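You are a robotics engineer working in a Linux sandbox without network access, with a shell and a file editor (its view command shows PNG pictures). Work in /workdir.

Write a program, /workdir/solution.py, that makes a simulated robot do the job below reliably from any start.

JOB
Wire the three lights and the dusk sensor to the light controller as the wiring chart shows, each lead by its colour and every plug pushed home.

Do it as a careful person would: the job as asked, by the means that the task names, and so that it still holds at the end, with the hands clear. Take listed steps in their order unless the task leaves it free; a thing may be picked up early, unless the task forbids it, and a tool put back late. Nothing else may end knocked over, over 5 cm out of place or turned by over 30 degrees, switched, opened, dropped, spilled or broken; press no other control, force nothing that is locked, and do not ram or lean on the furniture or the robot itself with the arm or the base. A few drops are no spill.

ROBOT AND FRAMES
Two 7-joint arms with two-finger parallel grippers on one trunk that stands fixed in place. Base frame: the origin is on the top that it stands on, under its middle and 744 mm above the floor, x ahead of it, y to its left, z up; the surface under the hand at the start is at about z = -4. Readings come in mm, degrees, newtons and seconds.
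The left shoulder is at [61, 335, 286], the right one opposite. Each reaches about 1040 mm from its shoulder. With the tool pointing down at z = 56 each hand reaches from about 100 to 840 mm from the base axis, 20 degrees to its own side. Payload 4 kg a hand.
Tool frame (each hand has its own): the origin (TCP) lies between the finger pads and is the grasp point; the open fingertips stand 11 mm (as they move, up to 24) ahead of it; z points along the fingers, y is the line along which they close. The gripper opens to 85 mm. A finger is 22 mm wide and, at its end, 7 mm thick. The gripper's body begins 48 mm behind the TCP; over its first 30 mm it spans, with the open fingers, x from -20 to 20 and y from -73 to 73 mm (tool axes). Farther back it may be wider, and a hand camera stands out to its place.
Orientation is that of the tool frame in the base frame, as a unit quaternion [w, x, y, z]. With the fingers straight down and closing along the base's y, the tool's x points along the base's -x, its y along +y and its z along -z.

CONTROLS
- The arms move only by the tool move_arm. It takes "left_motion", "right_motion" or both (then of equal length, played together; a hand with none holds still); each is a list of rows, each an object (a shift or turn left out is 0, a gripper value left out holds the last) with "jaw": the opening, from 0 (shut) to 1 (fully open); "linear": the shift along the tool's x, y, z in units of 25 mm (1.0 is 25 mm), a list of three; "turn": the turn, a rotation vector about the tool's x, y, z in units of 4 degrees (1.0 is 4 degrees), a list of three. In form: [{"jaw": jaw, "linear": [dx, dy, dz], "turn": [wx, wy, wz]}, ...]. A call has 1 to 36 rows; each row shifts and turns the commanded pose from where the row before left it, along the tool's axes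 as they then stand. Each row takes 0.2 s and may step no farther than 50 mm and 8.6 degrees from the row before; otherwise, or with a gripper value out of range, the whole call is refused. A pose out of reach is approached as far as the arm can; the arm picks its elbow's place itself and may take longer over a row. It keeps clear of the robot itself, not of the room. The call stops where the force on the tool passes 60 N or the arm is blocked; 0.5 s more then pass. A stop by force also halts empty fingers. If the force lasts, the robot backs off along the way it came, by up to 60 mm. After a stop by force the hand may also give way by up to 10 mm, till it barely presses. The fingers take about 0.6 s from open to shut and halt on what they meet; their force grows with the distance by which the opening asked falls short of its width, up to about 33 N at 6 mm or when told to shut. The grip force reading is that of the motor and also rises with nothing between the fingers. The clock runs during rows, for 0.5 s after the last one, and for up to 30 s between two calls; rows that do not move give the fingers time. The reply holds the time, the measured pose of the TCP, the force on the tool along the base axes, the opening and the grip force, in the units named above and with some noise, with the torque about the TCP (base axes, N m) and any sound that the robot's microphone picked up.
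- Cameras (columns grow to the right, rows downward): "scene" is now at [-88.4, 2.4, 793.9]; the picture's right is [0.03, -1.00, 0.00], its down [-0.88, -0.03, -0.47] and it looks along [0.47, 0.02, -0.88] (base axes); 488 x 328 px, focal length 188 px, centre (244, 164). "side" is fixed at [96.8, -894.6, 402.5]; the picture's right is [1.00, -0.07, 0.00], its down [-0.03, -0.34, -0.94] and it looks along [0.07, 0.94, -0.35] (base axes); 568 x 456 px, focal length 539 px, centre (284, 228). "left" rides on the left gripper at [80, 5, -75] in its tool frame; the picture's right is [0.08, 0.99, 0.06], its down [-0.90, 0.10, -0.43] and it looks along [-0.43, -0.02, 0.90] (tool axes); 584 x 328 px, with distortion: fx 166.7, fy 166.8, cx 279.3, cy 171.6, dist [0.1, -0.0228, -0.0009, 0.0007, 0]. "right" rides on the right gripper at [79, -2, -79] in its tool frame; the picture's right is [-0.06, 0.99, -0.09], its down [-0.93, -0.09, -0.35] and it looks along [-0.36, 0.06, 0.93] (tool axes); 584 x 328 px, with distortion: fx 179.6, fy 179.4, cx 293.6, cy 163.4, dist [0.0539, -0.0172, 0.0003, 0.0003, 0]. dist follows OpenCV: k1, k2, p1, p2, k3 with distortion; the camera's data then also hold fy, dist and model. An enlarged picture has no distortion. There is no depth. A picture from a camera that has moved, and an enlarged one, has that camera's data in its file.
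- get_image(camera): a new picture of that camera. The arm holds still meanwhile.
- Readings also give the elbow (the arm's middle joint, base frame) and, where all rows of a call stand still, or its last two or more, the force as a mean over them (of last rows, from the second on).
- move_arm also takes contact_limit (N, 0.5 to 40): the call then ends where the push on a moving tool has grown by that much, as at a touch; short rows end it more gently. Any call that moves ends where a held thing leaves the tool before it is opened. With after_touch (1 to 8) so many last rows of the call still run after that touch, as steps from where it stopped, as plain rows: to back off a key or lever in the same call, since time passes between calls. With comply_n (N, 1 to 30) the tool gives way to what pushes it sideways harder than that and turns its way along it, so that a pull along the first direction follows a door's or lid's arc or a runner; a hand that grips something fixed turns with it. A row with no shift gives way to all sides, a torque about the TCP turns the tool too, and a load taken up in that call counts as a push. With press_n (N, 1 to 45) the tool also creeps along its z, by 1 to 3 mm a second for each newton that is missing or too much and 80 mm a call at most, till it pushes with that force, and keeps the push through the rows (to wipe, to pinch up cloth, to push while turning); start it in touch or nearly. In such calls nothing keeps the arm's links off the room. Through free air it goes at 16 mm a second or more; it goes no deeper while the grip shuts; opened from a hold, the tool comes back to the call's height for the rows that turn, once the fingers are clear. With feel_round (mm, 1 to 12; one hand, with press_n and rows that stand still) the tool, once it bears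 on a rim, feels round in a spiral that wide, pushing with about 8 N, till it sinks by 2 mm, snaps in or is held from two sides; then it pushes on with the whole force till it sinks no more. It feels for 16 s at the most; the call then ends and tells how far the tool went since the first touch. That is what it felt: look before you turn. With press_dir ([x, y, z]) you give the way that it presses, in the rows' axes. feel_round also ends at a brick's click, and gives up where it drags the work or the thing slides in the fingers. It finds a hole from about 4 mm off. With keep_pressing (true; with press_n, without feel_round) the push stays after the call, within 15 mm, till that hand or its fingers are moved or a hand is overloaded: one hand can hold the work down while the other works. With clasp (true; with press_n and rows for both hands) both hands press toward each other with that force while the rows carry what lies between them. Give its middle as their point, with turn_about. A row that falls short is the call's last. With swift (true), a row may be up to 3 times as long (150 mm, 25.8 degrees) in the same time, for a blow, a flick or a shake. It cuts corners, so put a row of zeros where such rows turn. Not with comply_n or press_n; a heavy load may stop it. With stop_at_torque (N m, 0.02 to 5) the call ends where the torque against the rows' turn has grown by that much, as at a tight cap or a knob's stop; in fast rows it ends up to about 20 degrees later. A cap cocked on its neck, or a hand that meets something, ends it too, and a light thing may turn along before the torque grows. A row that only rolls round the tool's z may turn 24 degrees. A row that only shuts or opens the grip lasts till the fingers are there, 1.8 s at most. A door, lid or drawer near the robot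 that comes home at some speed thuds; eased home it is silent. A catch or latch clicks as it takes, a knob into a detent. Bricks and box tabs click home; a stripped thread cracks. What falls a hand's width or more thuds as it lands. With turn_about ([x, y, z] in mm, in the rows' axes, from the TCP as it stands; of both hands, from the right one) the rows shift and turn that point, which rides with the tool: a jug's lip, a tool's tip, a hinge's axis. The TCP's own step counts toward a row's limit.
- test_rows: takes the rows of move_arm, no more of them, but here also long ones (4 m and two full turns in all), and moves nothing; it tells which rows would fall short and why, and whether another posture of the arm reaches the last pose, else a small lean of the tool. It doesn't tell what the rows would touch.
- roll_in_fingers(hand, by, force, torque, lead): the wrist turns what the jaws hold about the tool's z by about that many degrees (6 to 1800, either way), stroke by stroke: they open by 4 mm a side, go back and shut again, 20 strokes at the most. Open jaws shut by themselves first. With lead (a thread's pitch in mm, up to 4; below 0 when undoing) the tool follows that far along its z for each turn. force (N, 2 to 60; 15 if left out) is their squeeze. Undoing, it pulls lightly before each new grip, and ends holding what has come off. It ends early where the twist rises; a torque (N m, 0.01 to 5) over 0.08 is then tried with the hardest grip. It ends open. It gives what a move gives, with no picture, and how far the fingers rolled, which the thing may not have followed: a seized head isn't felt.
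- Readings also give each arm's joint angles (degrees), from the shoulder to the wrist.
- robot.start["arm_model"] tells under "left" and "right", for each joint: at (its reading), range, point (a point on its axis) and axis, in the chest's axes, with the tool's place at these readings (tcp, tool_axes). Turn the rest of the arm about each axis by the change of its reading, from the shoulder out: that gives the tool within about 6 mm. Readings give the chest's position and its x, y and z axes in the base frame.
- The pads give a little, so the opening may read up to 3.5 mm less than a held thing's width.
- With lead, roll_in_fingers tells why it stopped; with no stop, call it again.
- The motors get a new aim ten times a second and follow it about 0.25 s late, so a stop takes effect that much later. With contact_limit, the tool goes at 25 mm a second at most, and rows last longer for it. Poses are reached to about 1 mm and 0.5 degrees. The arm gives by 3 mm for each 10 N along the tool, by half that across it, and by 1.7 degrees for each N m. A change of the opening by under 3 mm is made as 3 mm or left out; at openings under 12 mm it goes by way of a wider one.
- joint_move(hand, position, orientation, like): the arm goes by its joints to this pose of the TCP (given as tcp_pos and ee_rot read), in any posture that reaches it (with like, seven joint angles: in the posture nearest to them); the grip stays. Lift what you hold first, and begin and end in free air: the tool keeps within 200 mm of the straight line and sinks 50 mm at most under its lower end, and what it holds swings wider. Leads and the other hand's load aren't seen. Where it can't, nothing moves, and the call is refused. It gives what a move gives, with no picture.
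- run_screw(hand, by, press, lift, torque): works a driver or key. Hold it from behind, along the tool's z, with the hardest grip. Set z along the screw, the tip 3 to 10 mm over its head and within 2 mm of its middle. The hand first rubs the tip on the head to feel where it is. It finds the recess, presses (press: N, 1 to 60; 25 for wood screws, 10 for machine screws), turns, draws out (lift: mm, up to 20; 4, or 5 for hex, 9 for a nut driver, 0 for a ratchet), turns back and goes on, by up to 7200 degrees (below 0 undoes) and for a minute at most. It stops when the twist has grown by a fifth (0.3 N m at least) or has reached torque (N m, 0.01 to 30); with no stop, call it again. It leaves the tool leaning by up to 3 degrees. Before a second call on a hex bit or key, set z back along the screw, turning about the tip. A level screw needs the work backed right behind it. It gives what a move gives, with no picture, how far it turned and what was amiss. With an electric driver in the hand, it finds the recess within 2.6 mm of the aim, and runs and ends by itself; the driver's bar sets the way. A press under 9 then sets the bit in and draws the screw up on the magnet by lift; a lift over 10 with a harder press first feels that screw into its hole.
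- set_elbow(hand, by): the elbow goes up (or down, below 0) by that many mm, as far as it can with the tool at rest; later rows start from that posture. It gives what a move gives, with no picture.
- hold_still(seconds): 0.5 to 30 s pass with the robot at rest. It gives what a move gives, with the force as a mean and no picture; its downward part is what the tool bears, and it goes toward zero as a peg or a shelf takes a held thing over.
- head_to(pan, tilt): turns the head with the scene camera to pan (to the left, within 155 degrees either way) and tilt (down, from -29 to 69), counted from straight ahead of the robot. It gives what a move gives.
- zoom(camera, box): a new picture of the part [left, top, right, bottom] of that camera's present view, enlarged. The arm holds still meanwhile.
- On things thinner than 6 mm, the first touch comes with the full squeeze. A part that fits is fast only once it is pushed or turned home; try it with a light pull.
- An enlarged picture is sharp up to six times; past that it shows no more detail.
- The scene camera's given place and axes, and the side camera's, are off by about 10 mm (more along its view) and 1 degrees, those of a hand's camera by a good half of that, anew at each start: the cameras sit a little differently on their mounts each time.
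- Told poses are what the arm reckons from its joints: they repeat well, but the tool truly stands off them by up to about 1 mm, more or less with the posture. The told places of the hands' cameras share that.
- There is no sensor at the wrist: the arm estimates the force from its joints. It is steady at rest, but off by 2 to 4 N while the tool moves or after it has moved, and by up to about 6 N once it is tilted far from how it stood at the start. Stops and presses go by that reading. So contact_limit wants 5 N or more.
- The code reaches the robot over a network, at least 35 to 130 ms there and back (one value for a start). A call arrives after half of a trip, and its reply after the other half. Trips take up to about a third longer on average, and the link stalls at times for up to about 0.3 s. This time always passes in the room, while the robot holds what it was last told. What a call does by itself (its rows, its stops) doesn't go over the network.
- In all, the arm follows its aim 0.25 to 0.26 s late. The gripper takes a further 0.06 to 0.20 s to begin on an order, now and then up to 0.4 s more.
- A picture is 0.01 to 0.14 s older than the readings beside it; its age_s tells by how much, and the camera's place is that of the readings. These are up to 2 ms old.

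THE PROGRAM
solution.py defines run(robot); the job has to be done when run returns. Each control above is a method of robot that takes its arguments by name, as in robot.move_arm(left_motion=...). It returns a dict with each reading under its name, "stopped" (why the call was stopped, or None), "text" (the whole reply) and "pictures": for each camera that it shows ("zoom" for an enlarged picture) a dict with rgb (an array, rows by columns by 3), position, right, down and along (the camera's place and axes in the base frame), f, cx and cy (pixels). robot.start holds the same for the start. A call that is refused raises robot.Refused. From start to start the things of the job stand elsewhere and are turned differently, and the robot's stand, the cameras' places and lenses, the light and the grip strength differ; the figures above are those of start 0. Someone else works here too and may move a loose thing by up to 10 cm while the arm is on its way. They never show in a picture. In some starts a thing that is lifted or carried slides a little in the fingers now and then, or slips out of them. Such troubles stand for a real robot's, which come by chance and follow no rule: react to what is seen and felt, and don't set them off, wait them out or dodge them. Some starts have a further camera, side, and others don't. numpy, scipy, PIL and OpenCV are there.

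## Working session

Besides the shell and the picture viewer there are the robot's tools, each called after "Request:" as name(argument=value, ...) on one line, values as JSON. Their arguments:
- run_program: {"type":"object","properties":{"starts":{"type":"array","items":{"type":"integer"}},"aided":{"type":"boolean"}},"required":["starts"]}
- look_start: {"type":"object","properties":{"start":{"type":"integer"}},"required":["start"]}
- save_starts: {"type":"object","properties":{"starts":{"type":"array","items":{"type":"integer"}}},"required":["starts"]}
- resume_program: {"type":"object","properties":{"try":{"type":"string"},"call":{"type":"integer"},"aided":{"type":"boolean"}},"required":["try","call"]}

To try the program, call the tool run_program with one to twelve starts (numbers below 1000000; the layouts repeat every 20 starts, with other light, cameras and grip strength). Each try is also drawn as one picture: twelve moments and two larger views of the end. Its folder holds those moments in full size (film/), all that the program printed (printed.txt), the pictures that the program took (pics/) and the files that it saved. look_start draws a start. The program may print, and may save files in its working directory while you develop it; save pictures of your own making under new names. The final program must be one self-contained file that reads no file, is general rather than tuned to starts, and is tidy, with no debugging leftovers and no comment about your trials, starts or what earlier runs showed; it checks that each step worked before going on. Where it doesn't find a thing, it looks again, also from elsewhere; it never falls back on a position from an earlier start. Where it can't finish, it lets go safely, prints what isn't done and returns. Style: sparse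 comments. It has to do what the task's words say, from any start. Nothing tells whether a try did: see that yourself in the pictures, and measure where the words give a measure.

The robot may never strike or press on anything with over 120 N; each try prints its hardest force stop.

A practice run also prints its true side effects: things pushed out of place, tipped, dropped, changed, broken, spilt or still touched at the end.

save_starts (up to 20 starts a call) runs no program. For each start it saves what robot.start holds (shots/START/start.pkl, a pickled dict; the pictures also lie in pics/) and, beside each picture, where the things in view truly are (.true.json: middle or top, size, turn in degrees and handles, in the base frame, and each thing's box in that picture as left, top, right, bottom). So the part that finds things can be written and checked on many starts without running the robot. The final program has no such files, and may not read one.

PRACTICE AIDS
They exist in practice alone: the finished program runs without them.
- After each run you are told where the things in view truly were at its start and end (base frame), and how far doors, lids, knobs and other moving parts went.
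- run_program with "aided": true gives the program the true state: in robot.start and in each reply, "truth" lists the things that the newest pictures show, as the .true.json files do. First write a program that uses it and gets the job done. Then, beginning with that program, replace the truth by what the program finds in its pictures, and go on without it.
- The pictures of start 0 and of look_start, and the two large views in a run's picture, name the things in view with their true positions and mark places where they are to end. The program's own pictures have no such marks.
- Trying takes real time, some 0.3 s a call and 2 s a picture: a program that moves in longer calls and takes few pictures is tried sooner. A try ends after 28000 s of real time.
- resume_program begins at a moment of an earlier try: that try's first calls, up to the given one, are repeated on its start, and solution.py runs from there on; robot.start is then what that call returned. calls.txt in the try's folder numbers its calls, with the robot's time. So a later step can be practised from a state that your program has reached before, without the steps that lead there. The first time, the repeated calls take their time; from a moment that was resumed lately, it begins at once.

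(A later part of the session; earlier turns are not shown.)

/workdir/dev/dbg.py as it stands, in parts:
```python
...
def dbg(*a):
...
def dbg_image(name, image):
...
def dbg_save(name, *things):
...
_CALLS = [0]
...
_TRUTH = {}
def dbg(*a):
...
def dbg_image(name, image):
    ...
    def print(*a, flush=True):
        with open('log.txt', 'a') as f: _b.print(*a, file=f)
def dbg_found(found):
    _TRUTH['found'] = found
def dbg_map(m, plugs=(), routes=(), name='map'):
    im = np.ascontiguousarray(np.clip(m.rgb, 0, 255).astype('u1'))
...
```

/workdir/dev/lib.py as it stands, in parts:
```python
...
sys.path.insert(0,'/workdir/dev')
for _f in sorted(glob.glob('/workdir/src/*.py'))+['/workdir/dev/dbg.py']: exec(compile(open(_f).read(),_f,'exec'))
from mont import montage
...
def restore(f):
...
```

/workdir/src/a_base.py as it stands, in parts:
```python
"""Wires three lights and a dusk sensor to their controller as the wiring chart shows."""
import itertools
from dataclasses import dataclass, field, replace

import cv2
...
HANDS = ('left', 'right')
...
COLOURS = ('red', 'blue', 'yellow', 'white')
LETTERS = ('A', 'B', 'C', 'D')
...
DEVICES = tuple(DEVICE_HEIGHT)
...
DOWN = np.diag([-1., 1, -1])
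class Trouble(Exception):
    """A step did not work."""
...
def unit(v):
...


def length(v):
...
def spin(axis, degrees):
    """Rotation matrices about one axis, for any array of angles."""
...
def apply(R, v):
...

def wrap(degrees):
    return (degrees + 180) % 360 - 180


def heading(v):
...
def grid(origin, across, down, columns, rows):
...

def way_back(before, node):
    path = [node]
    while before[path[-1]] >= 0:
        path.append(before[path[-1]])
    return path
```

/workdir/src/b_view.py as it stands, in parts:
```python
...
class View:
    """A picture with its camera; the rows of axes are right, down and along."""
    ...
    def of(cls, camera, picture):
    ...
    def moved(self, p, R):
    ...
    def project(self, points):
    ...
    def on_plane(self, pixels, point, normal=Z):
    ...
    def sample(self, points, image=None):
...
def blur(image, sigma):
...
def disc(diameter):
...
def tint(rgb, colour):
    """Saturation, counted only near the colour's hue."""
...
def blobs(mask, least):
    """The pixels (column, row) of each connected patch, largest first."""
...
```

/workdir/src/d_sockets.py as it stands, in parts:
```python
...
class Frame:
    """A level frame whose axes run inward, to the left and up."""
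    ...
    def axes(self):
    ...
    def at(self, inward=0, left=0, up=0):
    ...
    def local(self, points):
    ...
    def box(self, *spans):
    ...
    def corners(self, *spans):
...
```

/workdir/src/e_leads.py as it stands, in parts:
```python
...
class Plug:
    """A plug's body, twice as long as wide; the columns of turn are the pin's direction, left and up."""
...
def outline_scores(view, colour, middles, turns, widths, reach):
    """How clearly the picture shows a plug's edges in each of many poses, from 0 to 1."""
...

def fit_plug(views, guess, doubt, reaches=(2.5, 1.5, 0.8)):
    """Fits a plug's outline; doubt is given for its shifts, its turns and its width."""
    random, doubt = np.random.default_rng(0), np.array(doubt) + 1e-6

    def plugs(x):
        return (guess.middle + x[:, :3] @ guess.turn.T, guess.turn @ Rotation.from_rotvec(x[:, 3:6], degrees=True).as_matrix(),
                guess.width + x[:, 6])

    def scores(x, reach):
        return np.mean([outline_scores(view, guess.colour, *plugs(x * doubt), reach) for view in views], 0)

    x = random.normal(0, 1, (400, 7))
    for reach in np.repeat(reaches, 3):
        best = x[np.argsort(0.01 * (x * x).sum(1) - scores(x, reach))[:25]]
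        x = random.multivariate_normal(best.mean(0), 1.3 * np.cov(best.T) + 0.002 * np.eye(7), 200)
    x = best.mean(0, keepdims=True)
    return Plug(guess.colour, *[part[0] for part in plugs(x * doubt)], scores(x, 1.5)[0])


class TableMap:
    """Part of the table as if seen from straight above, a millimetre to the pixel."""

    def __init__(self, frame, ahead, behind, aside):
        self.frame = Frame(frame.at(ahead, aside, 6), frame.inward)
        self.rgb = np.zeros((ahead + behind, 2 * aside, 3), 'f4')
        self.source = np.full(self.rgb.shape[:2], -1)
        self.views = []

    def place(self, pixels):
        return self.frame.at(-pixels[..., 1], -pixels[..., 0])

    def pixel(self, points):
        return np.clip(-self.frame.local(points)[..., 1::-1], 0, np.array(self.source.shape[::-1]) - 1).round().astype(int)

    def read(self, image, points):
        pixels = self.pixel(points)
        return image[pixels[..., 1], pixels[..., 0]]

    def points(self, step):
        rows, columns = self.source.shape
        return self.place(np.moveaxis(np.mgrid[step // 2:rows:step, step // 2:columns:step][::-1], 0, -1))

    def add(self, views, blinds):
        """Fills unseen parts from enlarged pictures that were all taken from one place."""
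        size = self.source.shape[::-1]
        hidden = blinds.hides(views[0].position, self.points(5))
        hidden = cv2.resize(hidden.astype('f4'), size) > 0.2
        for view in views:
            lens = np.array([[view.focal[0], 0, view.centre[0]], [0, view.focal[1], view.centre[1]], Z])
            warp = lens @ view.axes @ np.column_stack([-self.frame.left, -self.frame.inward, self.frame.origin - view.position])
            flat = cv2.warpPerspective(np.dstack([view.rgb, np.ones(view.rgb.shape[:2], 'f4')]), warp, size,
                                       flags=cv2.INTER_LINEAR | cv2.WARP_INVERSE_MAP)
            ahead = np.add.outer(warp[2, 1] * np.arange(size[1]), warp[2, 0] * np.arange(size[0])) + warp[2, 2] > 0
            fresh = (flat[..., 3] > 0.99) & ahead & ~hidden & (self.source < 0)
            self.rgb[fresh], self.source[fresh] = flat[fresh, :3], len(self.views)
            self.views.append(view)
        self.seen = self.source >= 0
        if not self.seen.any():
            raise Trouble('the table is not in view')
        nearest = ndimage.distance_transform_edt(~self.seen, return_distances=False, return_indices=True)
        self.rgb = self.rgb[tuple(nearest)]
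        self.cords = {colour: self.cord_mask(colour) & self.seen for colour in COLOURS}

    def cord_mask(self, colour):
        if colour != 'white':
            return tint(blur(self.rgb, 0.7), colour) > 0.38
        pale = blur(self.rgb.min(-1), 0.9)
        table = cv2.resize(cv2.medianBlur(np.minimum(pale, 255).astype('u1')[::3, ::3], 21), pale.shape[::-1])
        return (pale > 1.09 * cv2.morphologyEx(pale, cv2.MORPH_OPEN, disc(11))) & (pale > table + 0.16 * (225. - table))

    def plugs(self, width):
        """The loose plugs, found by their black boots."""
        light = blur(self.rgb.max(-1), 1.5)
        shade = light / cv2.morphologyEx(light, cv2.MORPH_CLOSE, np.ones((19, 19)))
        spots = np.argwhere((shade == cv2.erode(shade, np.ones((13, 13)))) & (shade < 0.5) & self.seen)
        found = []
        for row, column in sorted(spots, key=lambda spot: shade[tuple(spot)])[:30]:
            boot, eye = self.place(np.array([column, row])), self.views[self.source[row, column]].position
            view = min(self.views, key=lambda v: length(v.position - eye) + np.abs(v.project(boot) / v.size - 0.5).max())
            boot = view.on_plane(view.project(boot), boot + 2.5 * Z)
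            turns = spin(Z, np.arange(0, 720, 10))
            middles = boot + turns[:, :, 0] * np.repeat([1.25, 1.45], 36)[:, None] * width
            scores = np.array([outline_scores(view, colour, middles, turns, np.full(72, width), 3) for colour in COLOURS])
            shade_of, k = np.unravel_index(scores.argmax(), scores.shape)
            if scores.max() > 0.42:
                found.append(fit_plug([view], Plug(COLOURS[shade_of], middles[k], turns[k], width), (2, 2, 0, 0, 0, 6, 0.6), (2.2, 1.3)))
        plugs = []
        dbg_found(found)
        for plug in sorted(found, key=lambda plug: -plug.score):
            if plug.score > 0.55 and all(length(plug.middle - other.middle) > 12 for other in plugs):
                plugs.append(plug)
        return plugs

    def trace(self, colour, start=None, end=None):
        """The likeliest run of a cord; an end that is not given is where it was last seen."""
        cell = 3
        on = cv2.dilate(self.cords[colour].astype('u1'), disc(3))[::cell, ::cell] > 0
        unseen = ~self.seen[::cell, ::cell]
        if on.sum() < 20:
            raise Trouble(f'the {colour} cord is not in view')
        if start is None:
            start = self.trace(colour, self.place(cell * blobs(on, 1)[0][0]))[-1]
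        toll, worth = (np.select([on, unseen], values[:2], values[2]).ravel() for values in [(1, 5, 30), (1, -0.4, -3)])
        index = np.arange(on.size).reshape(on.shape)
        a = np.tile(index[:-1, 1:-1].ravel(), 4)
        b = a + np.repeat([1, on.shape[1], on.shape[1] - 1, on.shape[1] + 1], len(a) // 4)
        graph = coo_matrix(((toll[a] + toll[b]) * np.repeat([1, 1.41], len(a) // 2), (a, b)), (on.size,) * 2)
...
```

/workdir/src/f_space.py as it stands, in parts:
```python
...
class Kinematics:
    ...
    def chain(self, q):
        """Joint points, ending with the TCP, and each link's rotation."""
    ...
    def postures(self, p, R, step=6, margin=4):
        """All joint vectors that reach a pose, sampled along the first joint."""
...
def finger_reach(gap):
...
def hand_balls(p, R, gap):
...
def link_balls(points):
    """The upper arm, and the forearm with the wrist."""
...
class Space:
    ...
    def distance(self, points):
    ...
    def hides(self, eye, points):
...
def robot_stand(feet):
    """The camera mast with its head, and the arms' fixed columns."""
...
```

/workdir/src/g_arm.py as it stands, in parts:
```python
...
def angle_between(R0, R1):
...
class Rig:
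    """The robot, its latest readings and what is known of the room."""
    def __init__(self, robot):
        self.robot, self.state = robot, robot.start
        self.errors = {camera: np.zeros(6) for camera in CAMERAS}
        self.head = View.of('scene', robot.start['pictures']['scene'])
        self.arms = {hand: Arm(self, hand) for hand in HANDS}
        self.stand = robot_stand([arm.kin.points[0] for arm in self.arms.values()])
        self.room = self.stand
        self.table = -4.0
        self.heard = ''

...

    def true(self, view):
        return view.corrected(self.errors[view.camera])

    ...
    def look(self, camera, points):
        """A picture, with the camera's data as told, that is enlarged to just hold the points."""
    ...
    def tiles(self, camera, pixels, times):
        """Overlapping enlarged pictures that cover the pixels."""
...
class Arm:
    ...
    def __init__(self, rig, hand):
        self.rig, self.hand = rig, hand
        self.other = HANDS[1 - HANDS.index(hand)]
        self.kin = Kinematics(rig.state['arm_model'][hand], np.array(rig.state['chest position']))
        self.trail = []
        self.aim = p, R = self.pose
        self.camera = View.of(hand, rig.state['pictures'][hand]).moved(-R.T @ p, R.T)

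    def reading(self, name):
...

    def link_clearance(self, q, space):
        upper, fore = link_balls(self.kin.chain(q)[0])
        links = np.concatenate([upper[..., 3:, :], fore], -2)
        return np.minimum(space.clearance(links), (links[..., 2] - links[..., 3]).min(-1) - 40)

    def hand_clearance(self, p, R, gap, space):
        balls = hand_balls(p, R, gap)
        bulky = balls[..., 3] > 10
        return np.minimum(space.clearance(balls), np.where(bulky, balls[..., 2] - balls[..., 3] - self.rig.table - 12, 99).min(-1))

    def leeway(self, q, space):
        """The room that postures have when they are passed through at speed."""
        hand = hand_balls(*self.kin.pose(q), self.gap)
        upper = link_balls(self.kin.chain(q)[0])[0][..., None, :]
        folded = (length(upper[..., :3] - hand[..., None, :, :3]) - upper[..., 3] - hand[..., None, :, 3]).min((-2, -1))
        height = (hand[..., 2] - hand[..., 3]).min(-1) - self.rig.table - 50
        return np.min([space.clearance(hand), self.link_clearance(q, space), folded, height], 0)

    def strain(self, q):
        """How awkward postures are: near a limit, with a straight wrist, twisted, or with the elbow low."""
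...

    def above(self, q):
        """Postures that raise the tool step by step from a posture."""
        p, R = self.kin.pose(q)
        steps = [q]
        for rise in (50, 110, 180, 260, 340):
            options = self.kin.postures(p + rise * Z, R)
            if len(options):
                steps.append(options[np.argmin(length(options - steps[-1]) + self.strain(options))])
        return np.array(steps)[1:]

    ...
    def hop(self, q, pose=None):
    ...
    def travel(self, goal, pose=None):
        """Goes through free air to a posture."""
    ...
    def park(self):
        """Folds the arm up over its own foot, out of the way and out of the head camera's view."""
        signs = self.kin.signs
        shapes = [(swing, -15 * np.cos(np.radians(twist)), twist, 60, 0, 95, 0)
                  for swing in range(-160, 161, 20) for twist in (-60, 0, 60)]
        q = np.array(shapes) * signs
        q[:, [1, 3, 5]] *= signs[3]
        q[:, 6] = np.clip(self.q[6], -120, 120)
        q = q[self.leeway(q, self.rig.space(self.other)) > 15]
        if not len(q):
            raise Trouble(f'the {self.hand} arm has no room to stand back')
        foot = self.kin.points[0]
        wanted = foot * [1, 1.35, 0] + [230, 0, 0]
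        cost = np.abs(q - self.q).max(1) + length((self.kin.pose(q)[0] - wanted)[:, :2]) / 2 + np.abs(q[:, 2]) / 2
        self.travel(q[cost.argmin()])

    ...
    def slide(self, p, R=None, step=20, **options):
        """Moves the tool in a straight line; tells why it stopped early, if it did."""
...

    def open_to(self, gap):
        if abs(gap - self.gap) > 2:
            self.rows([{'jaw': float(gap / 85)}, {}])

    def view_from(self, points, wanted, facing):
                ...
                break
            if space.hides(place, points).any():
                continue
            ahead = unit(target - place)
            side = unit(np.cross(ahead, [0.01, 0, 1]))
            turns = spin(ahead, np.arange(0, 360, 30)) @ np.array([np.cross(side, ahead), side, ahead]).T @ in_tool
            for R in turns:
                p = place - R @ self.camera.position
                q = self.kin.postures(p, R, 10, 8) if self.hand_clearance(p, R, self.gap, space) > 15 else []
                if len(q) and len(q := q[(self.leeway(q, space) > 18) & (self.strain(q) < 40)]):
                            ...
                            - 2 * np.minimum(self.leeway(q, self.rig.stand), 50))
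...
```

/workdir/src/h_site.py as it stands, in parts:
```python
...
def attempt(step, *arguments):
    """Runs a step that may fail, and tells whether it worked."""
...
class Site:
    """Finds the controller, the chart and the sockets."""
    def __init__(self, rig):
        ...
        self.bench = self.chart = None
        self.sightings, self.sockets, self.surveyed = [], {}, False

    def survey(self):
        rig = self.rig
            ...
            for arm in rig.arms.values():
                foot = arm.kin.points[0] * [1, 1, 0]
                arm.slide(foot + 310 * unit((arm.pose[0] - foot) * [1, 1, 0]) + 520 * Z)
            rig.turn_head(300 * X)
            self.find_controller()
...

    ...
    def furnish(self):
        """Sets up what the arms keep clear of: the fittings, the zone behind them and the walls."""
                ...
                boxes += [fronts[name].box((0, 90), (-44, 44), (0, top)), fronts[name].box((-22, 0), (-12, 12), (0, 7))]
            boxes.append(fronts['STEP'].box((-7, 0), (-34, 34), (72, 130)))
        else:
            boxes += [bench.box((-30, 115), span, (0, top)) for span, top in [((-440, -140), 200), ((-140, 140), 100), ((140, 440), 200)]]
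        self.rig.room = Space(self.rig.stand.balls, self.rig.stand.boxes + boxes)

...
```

View /workdir/dev/m.png

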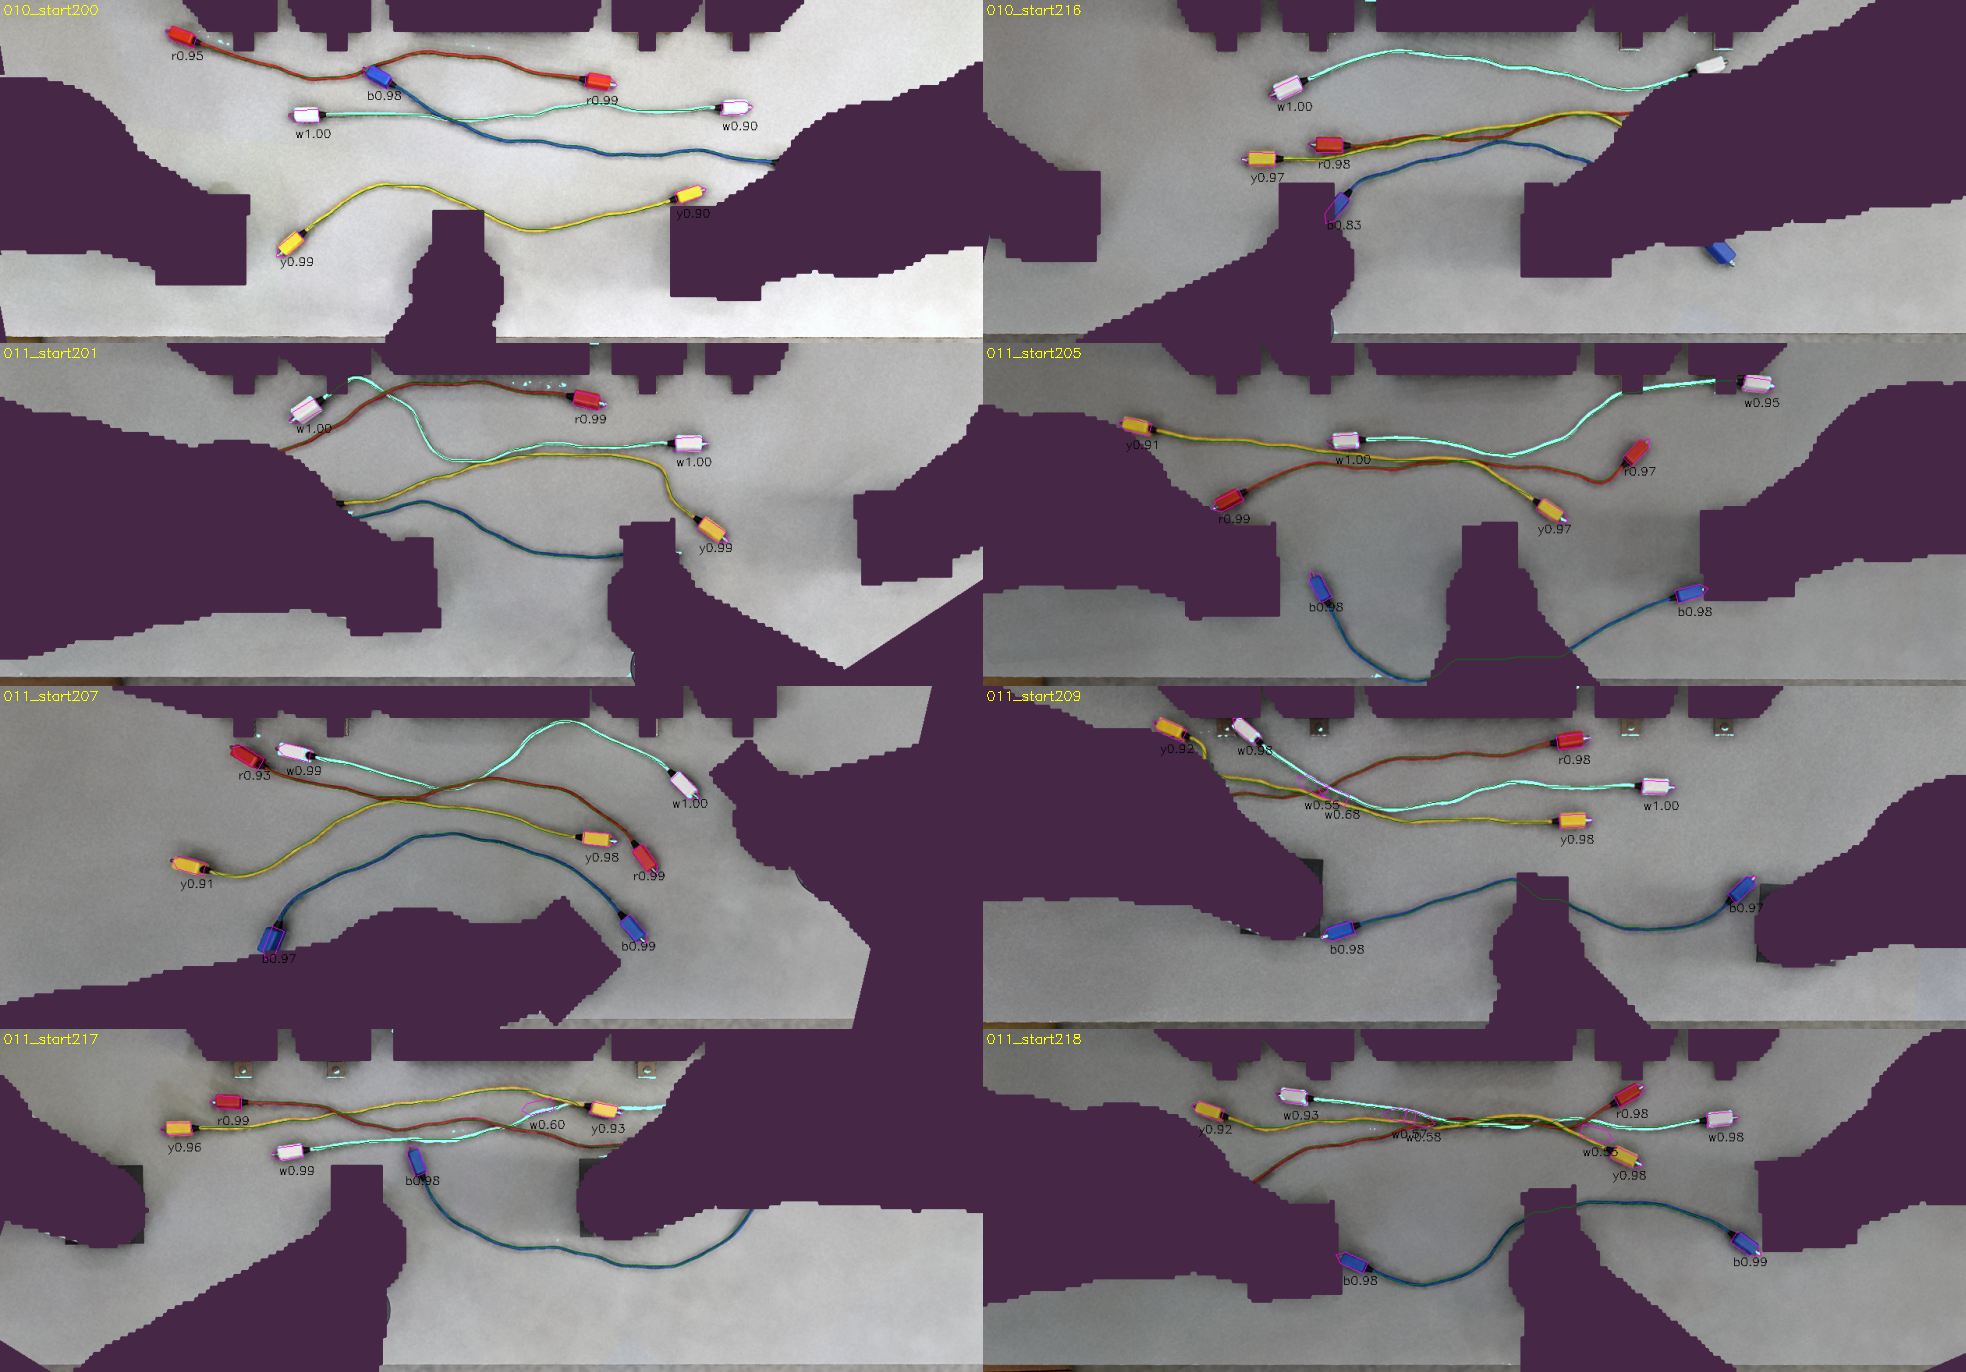

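View /workdir/start0/pics/000_side.png

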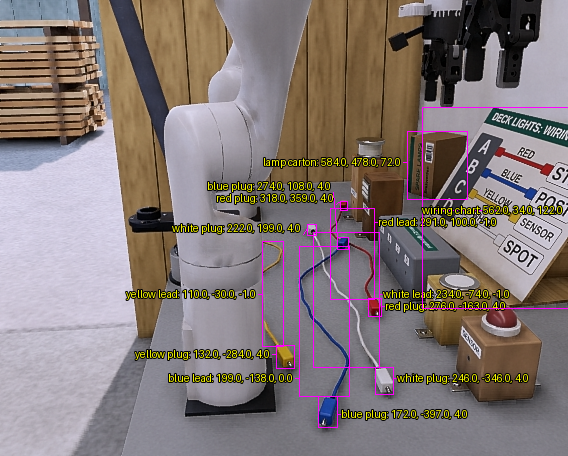

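```bash
cd /workdir && python3 - <<'EOF'
import re
def sub(f, a, b, n=1):
    s = open(f).read()
    assert s.count(a) >= 1, (f, a)
    open(f, 'w').write(s.replace(a, b, n))

sub('src/a_base.py', 'dataclass, field, replace', 'dataclass, replace')
sub('src/a_base.py', 'import itertools\n', 'import itertools\nfrom collections import Counter\n')
sub('src/a_base.py', '''def wrap(degrees):''', '''def compose(outer, inner):
    return outer[0] + outer[1] @ inner[0], outer[1] @ inner[1]


def inverse(pose):
    return -pose[1].T @ pose[0], pose[1].T


def wrap(degrees):''')
sub('src/a_base.py', '''def way_back(''', '''def around(point, radius):
    return point + radius * np.vstack([np.eye(3), -np.eye(3)])


def arc_lengths(line):
    return np.append(0, np.cumsum(length(np.diff(line, axis=0))))


def way_back(''')

# table map: later pictures replace earlier ones, plugs accumulate
f = 'src/e_leads.py'
s = open(f).read()
i = s.index('class TableMap:')
s = s[:i] + '''class TableMap:
    """Part of the table as if seen from straight above, a millimetre to the pixel."""

    def __init__(self, frame, ahead, behind, aside):
        self.frame = Frame(frame.at(ahead, aside, 3), frame.inward)
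        self.rgb = np.zeros((ahead + behind, 2 * aside, 3), 'f4')
        self.seen = np.zeros(self.rgb.shape[:2], bool)
        self.cords, self.plugs = {}, []

    def place(self, pixels):
        return self.frame.at(-pixels[..., 1], -pixels[..., 0])

    def pixel(self, points):
        return np.clip(-self.frame.local(points)[..., 1::-1], 0, np.array(self.seen.shape[::-1]) - 1).round().astype(int)

    def read(self, image, points):
        pixels = self.pixel(points)
        return image[pixels[..., 1], pixels[..., 0]]

    def points(self, step):
        rows, columns = self.seen.shape
        return self.place(np.moveaxis(np.mgrid[:rows:step, :columns:step][::-1], 0, -1) + step // 2)

    def add(self, views, blinds, width):
        """Takes in enlarged pictures that were all made from one place."""
        size = self.seen.shape[::-1]
        hidden = cv2.resize(blinds.hides(views[0].position, self.points(5)).astype('f4'), size) > 0.2
        fresh = np.zeros_like(hidden)
        for view in views:
            lens = np.array([[view.focal[0], 0, view.centre[0]], [0, view.focal[1], view.centre[1]], Z])
            warp = lens @ view.axes @ np.column_stack([-self.frame.left, -self.frame.inward, self.frame.origin - view.position])
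            flat = cv2.warpPerspective(np.dstack([view.rgb, np.ones(view.rgb.shape[:2], 'f4')]), warp, size,
                                       flags=cv2.INTER_LINEAR | cv2.WARP_INVERSE_MAP)
            ahead = np.add.outer(warp[2, 1] * np.arange(size[1]), warp[2, 0] * np.arange(size[0])) + warp[2, 2] > 0
            part = (flat[..., 3] > 0.99) & ahead & ~hidden & ~fresh
            self.rgb[part] = flat[part, :3]
            fresh |= part
        if not fresh.any():
            raise Trouble('the table is not in view')
        self.seen |= fresh
        rgb = self.rgb[tuple(ndimage.distance_transform_edt(~fresh, return_distances=False, return_indices=True))]
        self.cords = {colour: np.where(fresh, cord_mask(rgb, colour), self.cords.get(colour, False)) for colour in COLOURS}
        found = self.plugs + [plug for boot in self.place(black_spots(rgb, fresh)) if (plug := plug_at(boot, views, width))]
        self.plugs = []
        for plug in sorted(found, key=lambda plug: -plug.score):
            if all(length(plug.middle - other.middle) > 13 for other in self.plugs):
                self.plugs.append(plug)

    def elbow_room(self, colour, points):
        """How far points are from the leads of other colours."""
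        others = np.any([mask for name, mask in self.cords.items() if name != colour], 0)
        return self.read(cv2.distanceTransform((~others).astype('u1'), cv2.DIST_L2, 3), points)

    def trace(self, colour, posts, start=None, end=None):
        """The likeliest run of a cord between the posts; an end that is not given is where it was last seen."""
        cell = 3
        on = cv2.dilate(self.cords[colour].astype('u1'), disc(3))[::cell, ::cell] > 0
        unseen = ~self.seen[::cell, ::cell]
        if on.sum() < 20:
            raise Trouble(f'the {colour} cord is not in view')
        if start is None:
            start = self.trace(colour, posts, self.place(cell * blobs(on, 1)[0][0]))[-1]
        solid = length((self.points(cell)[..., None, :] - posts)[..., :2]).min(-1) < 48
        toll, worth = (np.select([solid, on, unseen], values[:3], values[3]).ravel() for values in [(99, 1, 5, 30), (-9, 1, -0.4, -3)])
        index = np.arange(on.size).reshape(on.shape)
        a = np.tile(index[:-1, 1:-1].ravel(), 4)
        b = a + np.repeat([1, on.shape[1], on.shape[1] - 1, on.shape[1] + 1], len(a) // 4)
        graph = coo_matrix(((toll[a] + toll[b]) * np.repeat([1, 1.41], len(a) // 2), (a, b)), (on.size,) * 2)
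        first = index[tuple(self.pixel(start)[::-1] // cell)]
        before = dijkstra(graph, directed=False, indices=first, return_predecessors=True)[1]
        if end is None:
            jump, worth = np.where(before < 0, first, before), np.where(before < 0, 0, worth)
            for _ in range(10):
                worth, jump = worth + worth[jump], jump[jump]
        last = worth.argmax() if end is None else index[tuple(self.pixel(end)[::-1] // cell)]
        cells = np.column_stack(np.unravel_index(way_back(before, last)[::-1], on.shape))
        if len(cells) < 10:
            raise Trouble(f'the {colour} cord cannot be followed')
        return self.place(ndimage.gaussian_filter1d(cell * cells[:, ::-1].astype(float), 2, axis=0, mode='nearest'))
'''
s = s.replace('class TableMap:', '''def cord_mask(rgb, colour):
    if colour == 'white':
        pale = blur(rgb.min(-1), 0.9)
        table = cv2.resize(cv2.medianBlur(np.minimum(pale, 255).astype('u1')[::3, ::3], 21), pale.shape[::-1])
        mask = (pale > 1.09 * cv2.morphologyEx(pale, cv2.MORPH_OPEN, disc(11))) & (pale > table + 0.16 * (225. - table))
    else:
        mask = tint(blur(rgb, 0.7), colour) > 0.38
    _, labels, stats, _ = cv2.connectedComponentsWithStats(mask.astype('u1'))
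    return mask & (stats[:, 4] > 30)[labels]


def black_spots(rgb, valid):
    light = blur(rgb.max(-1), 1.5) + 1
    shade = light / cv2.morphologyEx(light, cv2.MORPH_CLOSE, np.ones((19, 19)))
    spots = (shade == cv2.erode(shade, np.ones((13, 13)))) & (shade < 0.5) & valid
    return np.argwhere(spots)[np.argsort(shade[spots])[:30], ::-1]


def plug_at(spot, views, width):
    """The loose plug whose boot shows as a black spot on the table, or None."""
    view = min(views, key=lambda view: np.abs(view.project(spot) / view.size - 0.5).max())
    turns = spin(Z, np.arange(0, 720, 10))
    middles = view.on_plane(view.project(spot), spot + 5.5 * Z) + turns[:, :, 0] * np.repeat([1.25, 1.45], 36)[:, None] * width
    scores = np.array([outline_scores(view, colour, middles, turns, np.full(72, width), 3) for colour in COLOURS])
    shade, k = np.unravel_index(scores.argmax(), scores.shape)
    if scores.max() < 0.42:
        return None
    plug = fit_plug([view], Plug(COLOURS[shade], middles[k], turns[k], width), (2, 2, 0, 0, 0, 6, 0.6), (2.2, 1.3))
    dbg_found(plug, view)
    return plug if plug.score > 0.6 and filling(view, plug) > 0.65 else None


class TableMap:''')
s = s.replace('def fit_plug(', '''def filling(view, plug):
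    """The share of a plug's body that shows its colour."""
    offsets = np.array(list(itertools.product(np.linspace(-0.4, 0.8, 5), (-0.3, 0, 0.3), (0, 0.3))))
    rgb = view.sample((plug.middle + plug.width * offsets @ plug.turn.T)[None])
    if plug.colour != 'white':
        return np.mean(tint(rgb, plug.colour) > 0.25)
    return np.mean((np.ptp(rgb, axis=-1) < 0.2 * rgb.max(-1)) & (rgb.min(-1) > 0.6 * rgb.min(-1).max()))


def fit_plug(''')
open(f, 'w').write(s)

f = 'src/g_arm.py'
sub(f, '''        self.stand = robot_stand([arm.kin.points[0] for arm in self.arms.values()])
''', '''        self.posts = np.array([arm.foot for arm in self.arms.values()] + [np.zeros(3)])
        self.stand = robot_stand(self.posts[:2])
''')
sub(f, '''        self.trail = []
        self.aim = p, R = self.pose
        self.camera = View.of(hand, rig.state['pictures'][hand]).moved(-R.T @ p, R.T)
''', '''        self.foot = self.kin.points[0] * [1, 1, 0]
        self.trail = []
        self.aim = self.pose
        self.camera = View.of(hand, rig.state['pictures'][hand]).moved(*inverse(self.pose))
''')
sub(f, '''        foot = self.kin.points[0]
        wanted = foot * [1, 1.35, 0] + [230, 0, 0]
''', '''        wanted = self.foot * [1, 1.35, 0] + [230, 0, 0]
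''')
sub(f, '''    def link_clearance(self, q, space):
        upper, fore = link_balls(self.kin.chain(q)[0])
        links = np.concatenate([upper[..., 3:, :], fore], -2)
        return np.minimum(space.clearance(links), (links[..., 2] - links[..., 3]).min(-1) - 40)
''', '''    def link_clearance(self, q, hand, space):
        """The links' distance from obstacles, from the table and from the balls of their own hand."""
        upper, fore = link_balls(self.kin.chain(q)[0])
        links = np.concatenate([upper[..., 3:, :], fore], -2)
        upper, hand = upper[..., None, :], hand[..., None, :, :]
        folded = (length(upper[..., :3] - hand[..., :3]) - upper[..., 3] - hand[..., 3]).min((-2, -1))
        return np.min([space.clearance(links), (links[..., 2] - links[..., 3]).min(-1) - 40, folded], 0)
''')
sub(f, '''        upper = link_balls(self.kin.chain(q)[0])[0][..., None, :]
        folded = (length(upper[..., :3] - hand[..., None, :, :3]) - upper[..., 3] - hand[..., None, :, 3]).min((-2, -1))
''', '')
sub(f, 'self.link_clearance(q, space), folded, height]', 'self.link_clearance(q, hand, space), height]')
sub(f, '''    def above(self, q):''', '''    def thread(self, poses):
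        """Cost and postures of the easiest way through close poses without a jump."""
        space = self.rig.space(self.other)
        cost, ways = np.zeros(1), self.q[None, None]
        for k, pose in enumerate(poses):
            q = self.kin.postures(*pose, 4, 7)
            jump = cdist(q, ways[:, -1], 'chebyshev')
            total = cost + (np.where(jump < 32, jump ** 2 / 150, np.inf) if k else jump / 15)
            q, total = (part[np.isfinite(total.min(1))] for part in (q, total))
            if not len(q) or (room := self.link_clearance(q, hand_balls(*pose, 30), space)).max() <= 4:
                return np.inf, None
            cost = (total.min(1) + 2 * (self.strain(q) + 2 * np.maximum(35 - room, 0)) / len(poses))[room > 4]
            ways = np.concatenate([ways[total.argmin(1)], q[:, None]], 1)[room > 4]
        return cost.min(), ways[cost.argmin(), 1:]

    def above(self, q):''')
sub(f, '''    def open_to(self, gap):''', '''    def ease(self, pose, posture=None):
        """Slides to a pose, ready to stop at a touch, and keeps the arm near the planned posture."""
        if stopped := self.slide(*pose, contact_limit=13):
            raise Trouble(f'the {self.hand} hand was stopped: {stopped}')
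        short = length(self.pose[0] - pose[0]) > 6 or angle_between(self.pose[1], pose[1]) > 4
        dbg_ease(self, pose, posture)
        if length(self.force) > 17 or short and posture is None:
            self.aim = self.pose
            raise Trouble(f'the {self.hand} hand is held back')
        if posture is not None and (short or np.abs(self.q - posture).max() > 22):
            self.hop(posture, pose)

    def open_to(self, gap):''')
sub('src/h_site.py', '''                foot = arm.kin.points[0] * [1, 1, 0]
                arm.slide(foot + 310 * unit((arm.pose[0] - foot) * [1, 1, 0]) + 520 * Z)
''', '''                arm.slide(arm.foot + 310 * unit((arm.pose[0] - arm.foot) * [1, 1, 0]) + 520 * Z)
''')
sub('src/h_site.py', '''self.sightings, self.sockets, self.surveyed = [], {}, False
''', '''self.sightings, self.sockets, self.surveyed = [], {}, False
        self.seated = {}
''')
sub('src/h_site.py', '''(-34, 34), (72, 130)))
''', '''(-34, 34), (72, 130)))
            boxes += [self.sockets[name].box((-50, 0), (-11, 11), (-11, 11)) for name in self.seated]
''')
sub('dev/dbg.py', '''def dbg_found(found):
    _TRUTH['found'] = found
''', '''def dbg_found(plug, view):
    _TRUTH.setdefault('found', []).append((plug, filling(view, plug)))
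def dbg_ease(arm, pose, q):
    drift = 0 if q is None else np.abs(arm.q - q).max()
    if drift > 22 or length(arm.pose[0] - pose[0]) > 3 or length(arm.force) > 8:
        dbg('  ease', arm.hand, 'off', arm.pose[0] - pose[0], angle_between(arm.pose[1], pose[1]), 'F', arm.force, 'q', arm.q, 'plan', q)
def dbg_true(plug):
    T = [t for t in _TRUTH.get('now') or [] if t['name'] == plug.colour + ' plug']
    if not T: return None
    t = min(T, key=lambda t: length(plug.middle - t['centre']))
    return plug.turn.T @ (plug.middle - t['centre']), t['size'][0]
def dbg_plug(name, view, plug, guess=None):
    im = np.ascontiguousarray(np.clip(view.rgb, 0, 255).astype('u1'))
    eye = (plug.turn.T @ (view.position - plug.middle) / plug.width)[None]
    for outline in (body_outline, boot_outline):
        pts, _, w = outline(eye)
        for uv in view.project(plug.middle + pts[0][w[0] > 0] * plug.width @ plug.turn.T):
            cv2.circle(im, tuple(np.clip(uv, -99, 9999).round().astype(int).tolist()), 2, (0, 255, 0), -1)
    dbg_image(name, im)
    rel = () if guess is None else (guess.turn.T @ (plug.middle - guess.middle), Rotation.from_matrix(guess.turn.T @ plug.turn).as_rotvec(degrees=True))
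    dbg(' ', name, plug.colour, 'score', plug.score, 'fill', filling(view, plug), 'w', plug.width, *rel, 'true', dbg_true(plug))
    dbg_save(name, view, plug, guess)
def dbg_state(job, table, ends):
    rig, site = job.rig, job.site
    dbg_map(table, table.plugs, [e.run for e in ends])
    dbg('ends', [(e.colour, e.socket, site.bench.local(e.run[0])[:2].round().tolist(), e.plug and round(float(e.plug.score), 2), int(e.wrapped)) for e in ends])
''')
EOF
cat > src/i_plans.py <<'EOF'
# ---------------------------------------------------------------- planning moves

@dataclass
class End:
    """A loose end of a lead, with its plug if that was seen and the cord's run from it."""
    colour: str
    socket: str
    partner: str
    plug: Plug
    run: np.ndarray
    wrapped: float


@dataclass
class Move:
    """Tool poses and postures, from hovering over a thing to the end of its way; grip is the tool in the thing's frame."""
    cost: float
    arm: Arm
    grip: tuple
    poses: list
    postures: np.ndarray


def grip_on(thickness, tilt, flip):
    """A grip from above and behind, with the fingers' lowest corner just over the table."""
    R = spin(Y, -tilt) @ DOWN @ spin(Z, flip)
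    return (1.8 + 11 * np.sin(np.radians(abs(tilt))) - thickness / 2) * Z - finger_reach(thickness) * R[:, 2], R


def hovering(pose):
    """The pose drawn back so that the hand's camera sees past the fingers."""
    return pose[0] + pose[1] @ [-25, 0, -90], pose[1]


def sweep(keys, grip, step):
    """Tool poses that take a held thing through keys of place, yaw and roll."""
    keys = np.array(keys)
    counts = np.maximum(length(np.diff(keys[:, :3], axis=0)), 3 * length(np.diff(keys[:, 3:], axis=0))) // step + 2
    states = np.vstack([keys[:1]] + [np.linspace(a, b, int(count))[1:] for a, b, count in zip(keys, keys[1:], counts)])
    return compose((states[:, :3], spin(Z, states[:, 3]) @ spin(X, states[:, 4])), grip)


class Planner:
    """Works out moves that both keep clear of everything and suit one of the arms."""

    def __init__(self, site):
        self.site, self.rig = site, site.rig
        self.random = np.random.default_rng(0)

    def clearance(self, p, R):
        return self.rig.hand_clearance(p, R, 28, self.rig.room).min()

    def easiest(self, poses, grip, penalty, whim):
        poses = [hovering(poses[0]), *poses]
        moves = [Move(cost + penalty + whim * self.random.random(), arm, grip, poses, postures)
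                 for arm in self.rig.arms.values() for cost, postures in [arm.thread(poses)]]
        return min(moves, key=lambda move: move.cost)

    def fetching(self, keys, grip, whim=0):
        """The move that takes a thing through the keys and leaves it, or None."""
        poses = list(zip(*sweep(keys, grip, 46)))
        room = min(self.clearance(*part) for part in (hovering(poses[0]), sweep(keys, grip, 15), hovering(poses[-1])))
        move = room > 6 and self.easiest(poses + [hovering(poses[-1])], grip, 0, whim)
        return move if move and move.cost < 120 + whim else None

    def touching(self, table):
        """A move down to a bare spot of the table."""
        spots = self.site.bench.at(*np.mgrid[-260:-50:20, -300:301:20]).reshape(-1, 3)
        bare = np.minimum(table.elbow_room(None, spots), table.read(ndimage.distance_transform_edt(table.seen), spots))
        bare = np.min([bare] + [length(spots - plug.middle) - 20 for plug in table.plugs], 0)
        for spot, yaw in itertools.product(sorted(spots[bare > 24], key=lambda spot: length(spot - self.site.bench.at(-130))), (0, 90, 270)):
            if move := self.fetching([[*spot + 8 * Z, heading(self.site.bench.inward) + yaw, 0]], grip_on(0, 0, 0)):
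                return move
        raise Trouble('no bare spot of the table is in reach')

    def crossing(self, start, end, grip, room):
        """Keys from one to another, in front of the fittings and not over the robot's stand, or None."""
        bench = self.site.bench
        for spread in np.linspace(0, 1.5, 50):
            shares = np.sort(np.clip([[0.25], [0.75]] + spread * self.random.normal(0, [0.2, 0.6, 0.6], (2, 3)), 0, 1), 0)
            vias = start + shares[:, [0, 0, 0, 1, 2]] * (end - start)
            lane = -50 - min(length((end - start)[:2]) / 5, 40)
            vias[:, :3] -= np.maximum(bench.local(vias[:, :3])[:, :1] - lane, 0) * bench.inward
            vias[:, :3] += spread * np.column_stack([self.random.normal(0, 30, (2, 2)), self.random.uniform(0, 60, 2)])
            keys = [start, *vias, end]
            track = sweep(keys, (np.zeros(3), np.eye(3)), 15)[0] * [1, 1, 0] + 80 * Z
            if (self.rig.stand.distance(track).min() > 12 and bench.local(track)[:, 0].max() < -25
                    and self.clearance(*sweep(keys, grip, 15)) > room):
                return keys
        return None

    def plugging(self, end, whim):
        """A move that takes a plug to just in front of its socket, or None."""
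        plug, socket = end.plug, self.site.sockets[end.socket]
        # The plug is turned the way that leaves the cord in an open loop.
        outward = 90 * np.sign(-socket.local(self.site.sockets[end.partner].origin)[1])
        last_yaw = heading(socket.inward)
        first = np.array([*plug.middle, last_yaw + outward + wrap(heading(plug.pin) - last_yaw - outward), 0])
        lifted = first + [0, 0, 45, 0, 0]
        options = []
        for tilt, flip, roll in itertools.product((25, 14, 34, 4), (0, 180), (0, -15, 15, -30, 30, -45, 45)):
            grip = grip_on(plug.width, tilt, flip)
            seat, gate = (np.array([*socket.at(-back), last_yaw, roll]) for back in (plug.width, 1.6 * plug.width + 9))
            over = gate + [*spin(socket.inward, roll) @ (36 * Z), 0, 0]
            rise = sweep([first, lifted], grip, 15)
            room = min(self.clearance(*part) for part in (rise, hovering(rise), sweep([over, gate, seat, over], grip, 15)))
            if room > 1:
                penalty = abs(tilt - 25) + flip / 6 + abs(roll) + 12 * max(5 - room, 0) + whim * self.random.random()
                options.append((penalty, grip, room, over, gate))
        best = Move(np.inf, None, None, None, None)
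        for rank, (penalty, grip, room, over, gate) in enumerate(sorted(options, key=lambda option: option[0])):
            if best.cost < penalty + 50 + 8 * rank:
                break
            if keys := self.crossing(lifted, over, grip, min(room, 8)):
                move = self.easiest(list(zip(*sweep([first, *keys, gate], grip, 46))), grip, penalty, whim)
                dbg_option(move, penalty, room, gate)
                best = min(best, move, key=lambda move: move.cost)
        return best if best.arm else None

    def drawing(self, end, table, whim):
        """A move that takes the cord and draws its plug into the open, or None."""
        bench, run, arc = self.site.bench, end.run, arc_lengths(end.run)
        anchored = end.partner in self.site.seated
        along = unit(np.gradient(run, axis=0))
        free = ndimage.minimum_filter1d(table.elbow_room(end.colour, run), 7)
        free = np.min([free] + [length(run - plug.middle) - 28 for plug in table.plugs], 0)
        plain = ndimage.minimum_filter1d(table.read(cv2.dilate(table.cords[end.colour].astype('u1'), disc(7)), run), 7) > 0
        spots = np.flatnonzero(plain & (free > 7) & (arc > end.wrapped + 15) & (arc < arc[-1] - (130 if anchored else 15)))[::3]
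        k, turn, far = (part.ravel() for part in np.meshgrid(spots, np.arange(-100, 101, 25), (60, 110, 170, 240, 320)))
        goals = run[k] + far[:, None] * apply(spin(Z, turn), along[k])
        bend = np.maximum(k - 25, 0)
        gain = length(goals - run[bend]) - (arc[k] - arc[bend])
        on_run = run[np.minimum(np.searchsorted(arc, gain), len(run) - 1)]
        plugs = np.where((gain < arc[bend])[:, None], on_run, goals + arc[k, None] * unit(run[bend] - goals))
        openness = np.minimum(np.minimum(self.rig.stand.distance(plugs + 80 * Z), -1.6 * bench.local(plugs)[:, 0]), 140)
        worth = (np.where(gain < 1.2 * end.wrapped, 0.5 * (gain - 1.2 * end.wrapped), openness)
                 + np.minimum(table.elbow_room(end.colour, plugs), 25) + 5 * np.minimum(free[k], 18)
                 - 30 * self.rig.space(*HANDS).hides(self.rig.head.position, plugs)
                 - 0.12 * far - 0.08 * arc[k] - 0.15 * np.abs(turn) + whim * self.random.random(len(k)))
        inward, left, _ = bench.local(goals).T
        allowed = (inward < -55) & (inward > -330) & (np.abs(left) < 480) & (gain > 35)
        if anchored:
            allowed &= length(goals - run[-1]) < arc[-1] - arc[k] - 20
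        for i, flip in itertools.product([i for i in np.argsort(-worth) if allowed[i]][:500], (0, 180)):
            yaw = heading(along[k[i]])
            keys = [[*place + up * Z, yaw + swing, 0] for place, up, swing in
                    [(run[k[i]], 0, 0), (run[k[i]], 25, 0), (goals[i], 25, turn[i] / 2), (goals[i], 18, turn[i] / 2)]]
            if move := self.fetching(keys, grip_on(6, 0, flip), whim):
                dbg('draw', end.colour, end.socket, 'at', arc[k[i]], bench.local(run[k[i]]), 'turn', turn[i], 'far', far[i], 'worth', worth[i], 'free', free[k[i]], 'plug to', bench.local(plugs[i]), move.arm.hand, move.cost)
                return move
        return None
EOF
cat > src/j_job.py <<'EOF'
# ---------------------------------------------------------------- the job

class Job:
    """Looks at the table, makes the most promising move and looks again, until all is wired."""

    def __init__(self, site):
        self.site, self.rig, self.planner = site, site.rig, Planner(site)
        self.width = 16.3
        self.failures, self.awkward = Counter(), set()

    def park(self):
        for arm in self.rig.arms.values():
            attempt(arm.park)

    def peer(self, point):
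        """Brings a hand's camera to see a point that is hidden from the head, and gives its name."""
        post = min(self.rig.posts, key=lambda post: length(post - point))
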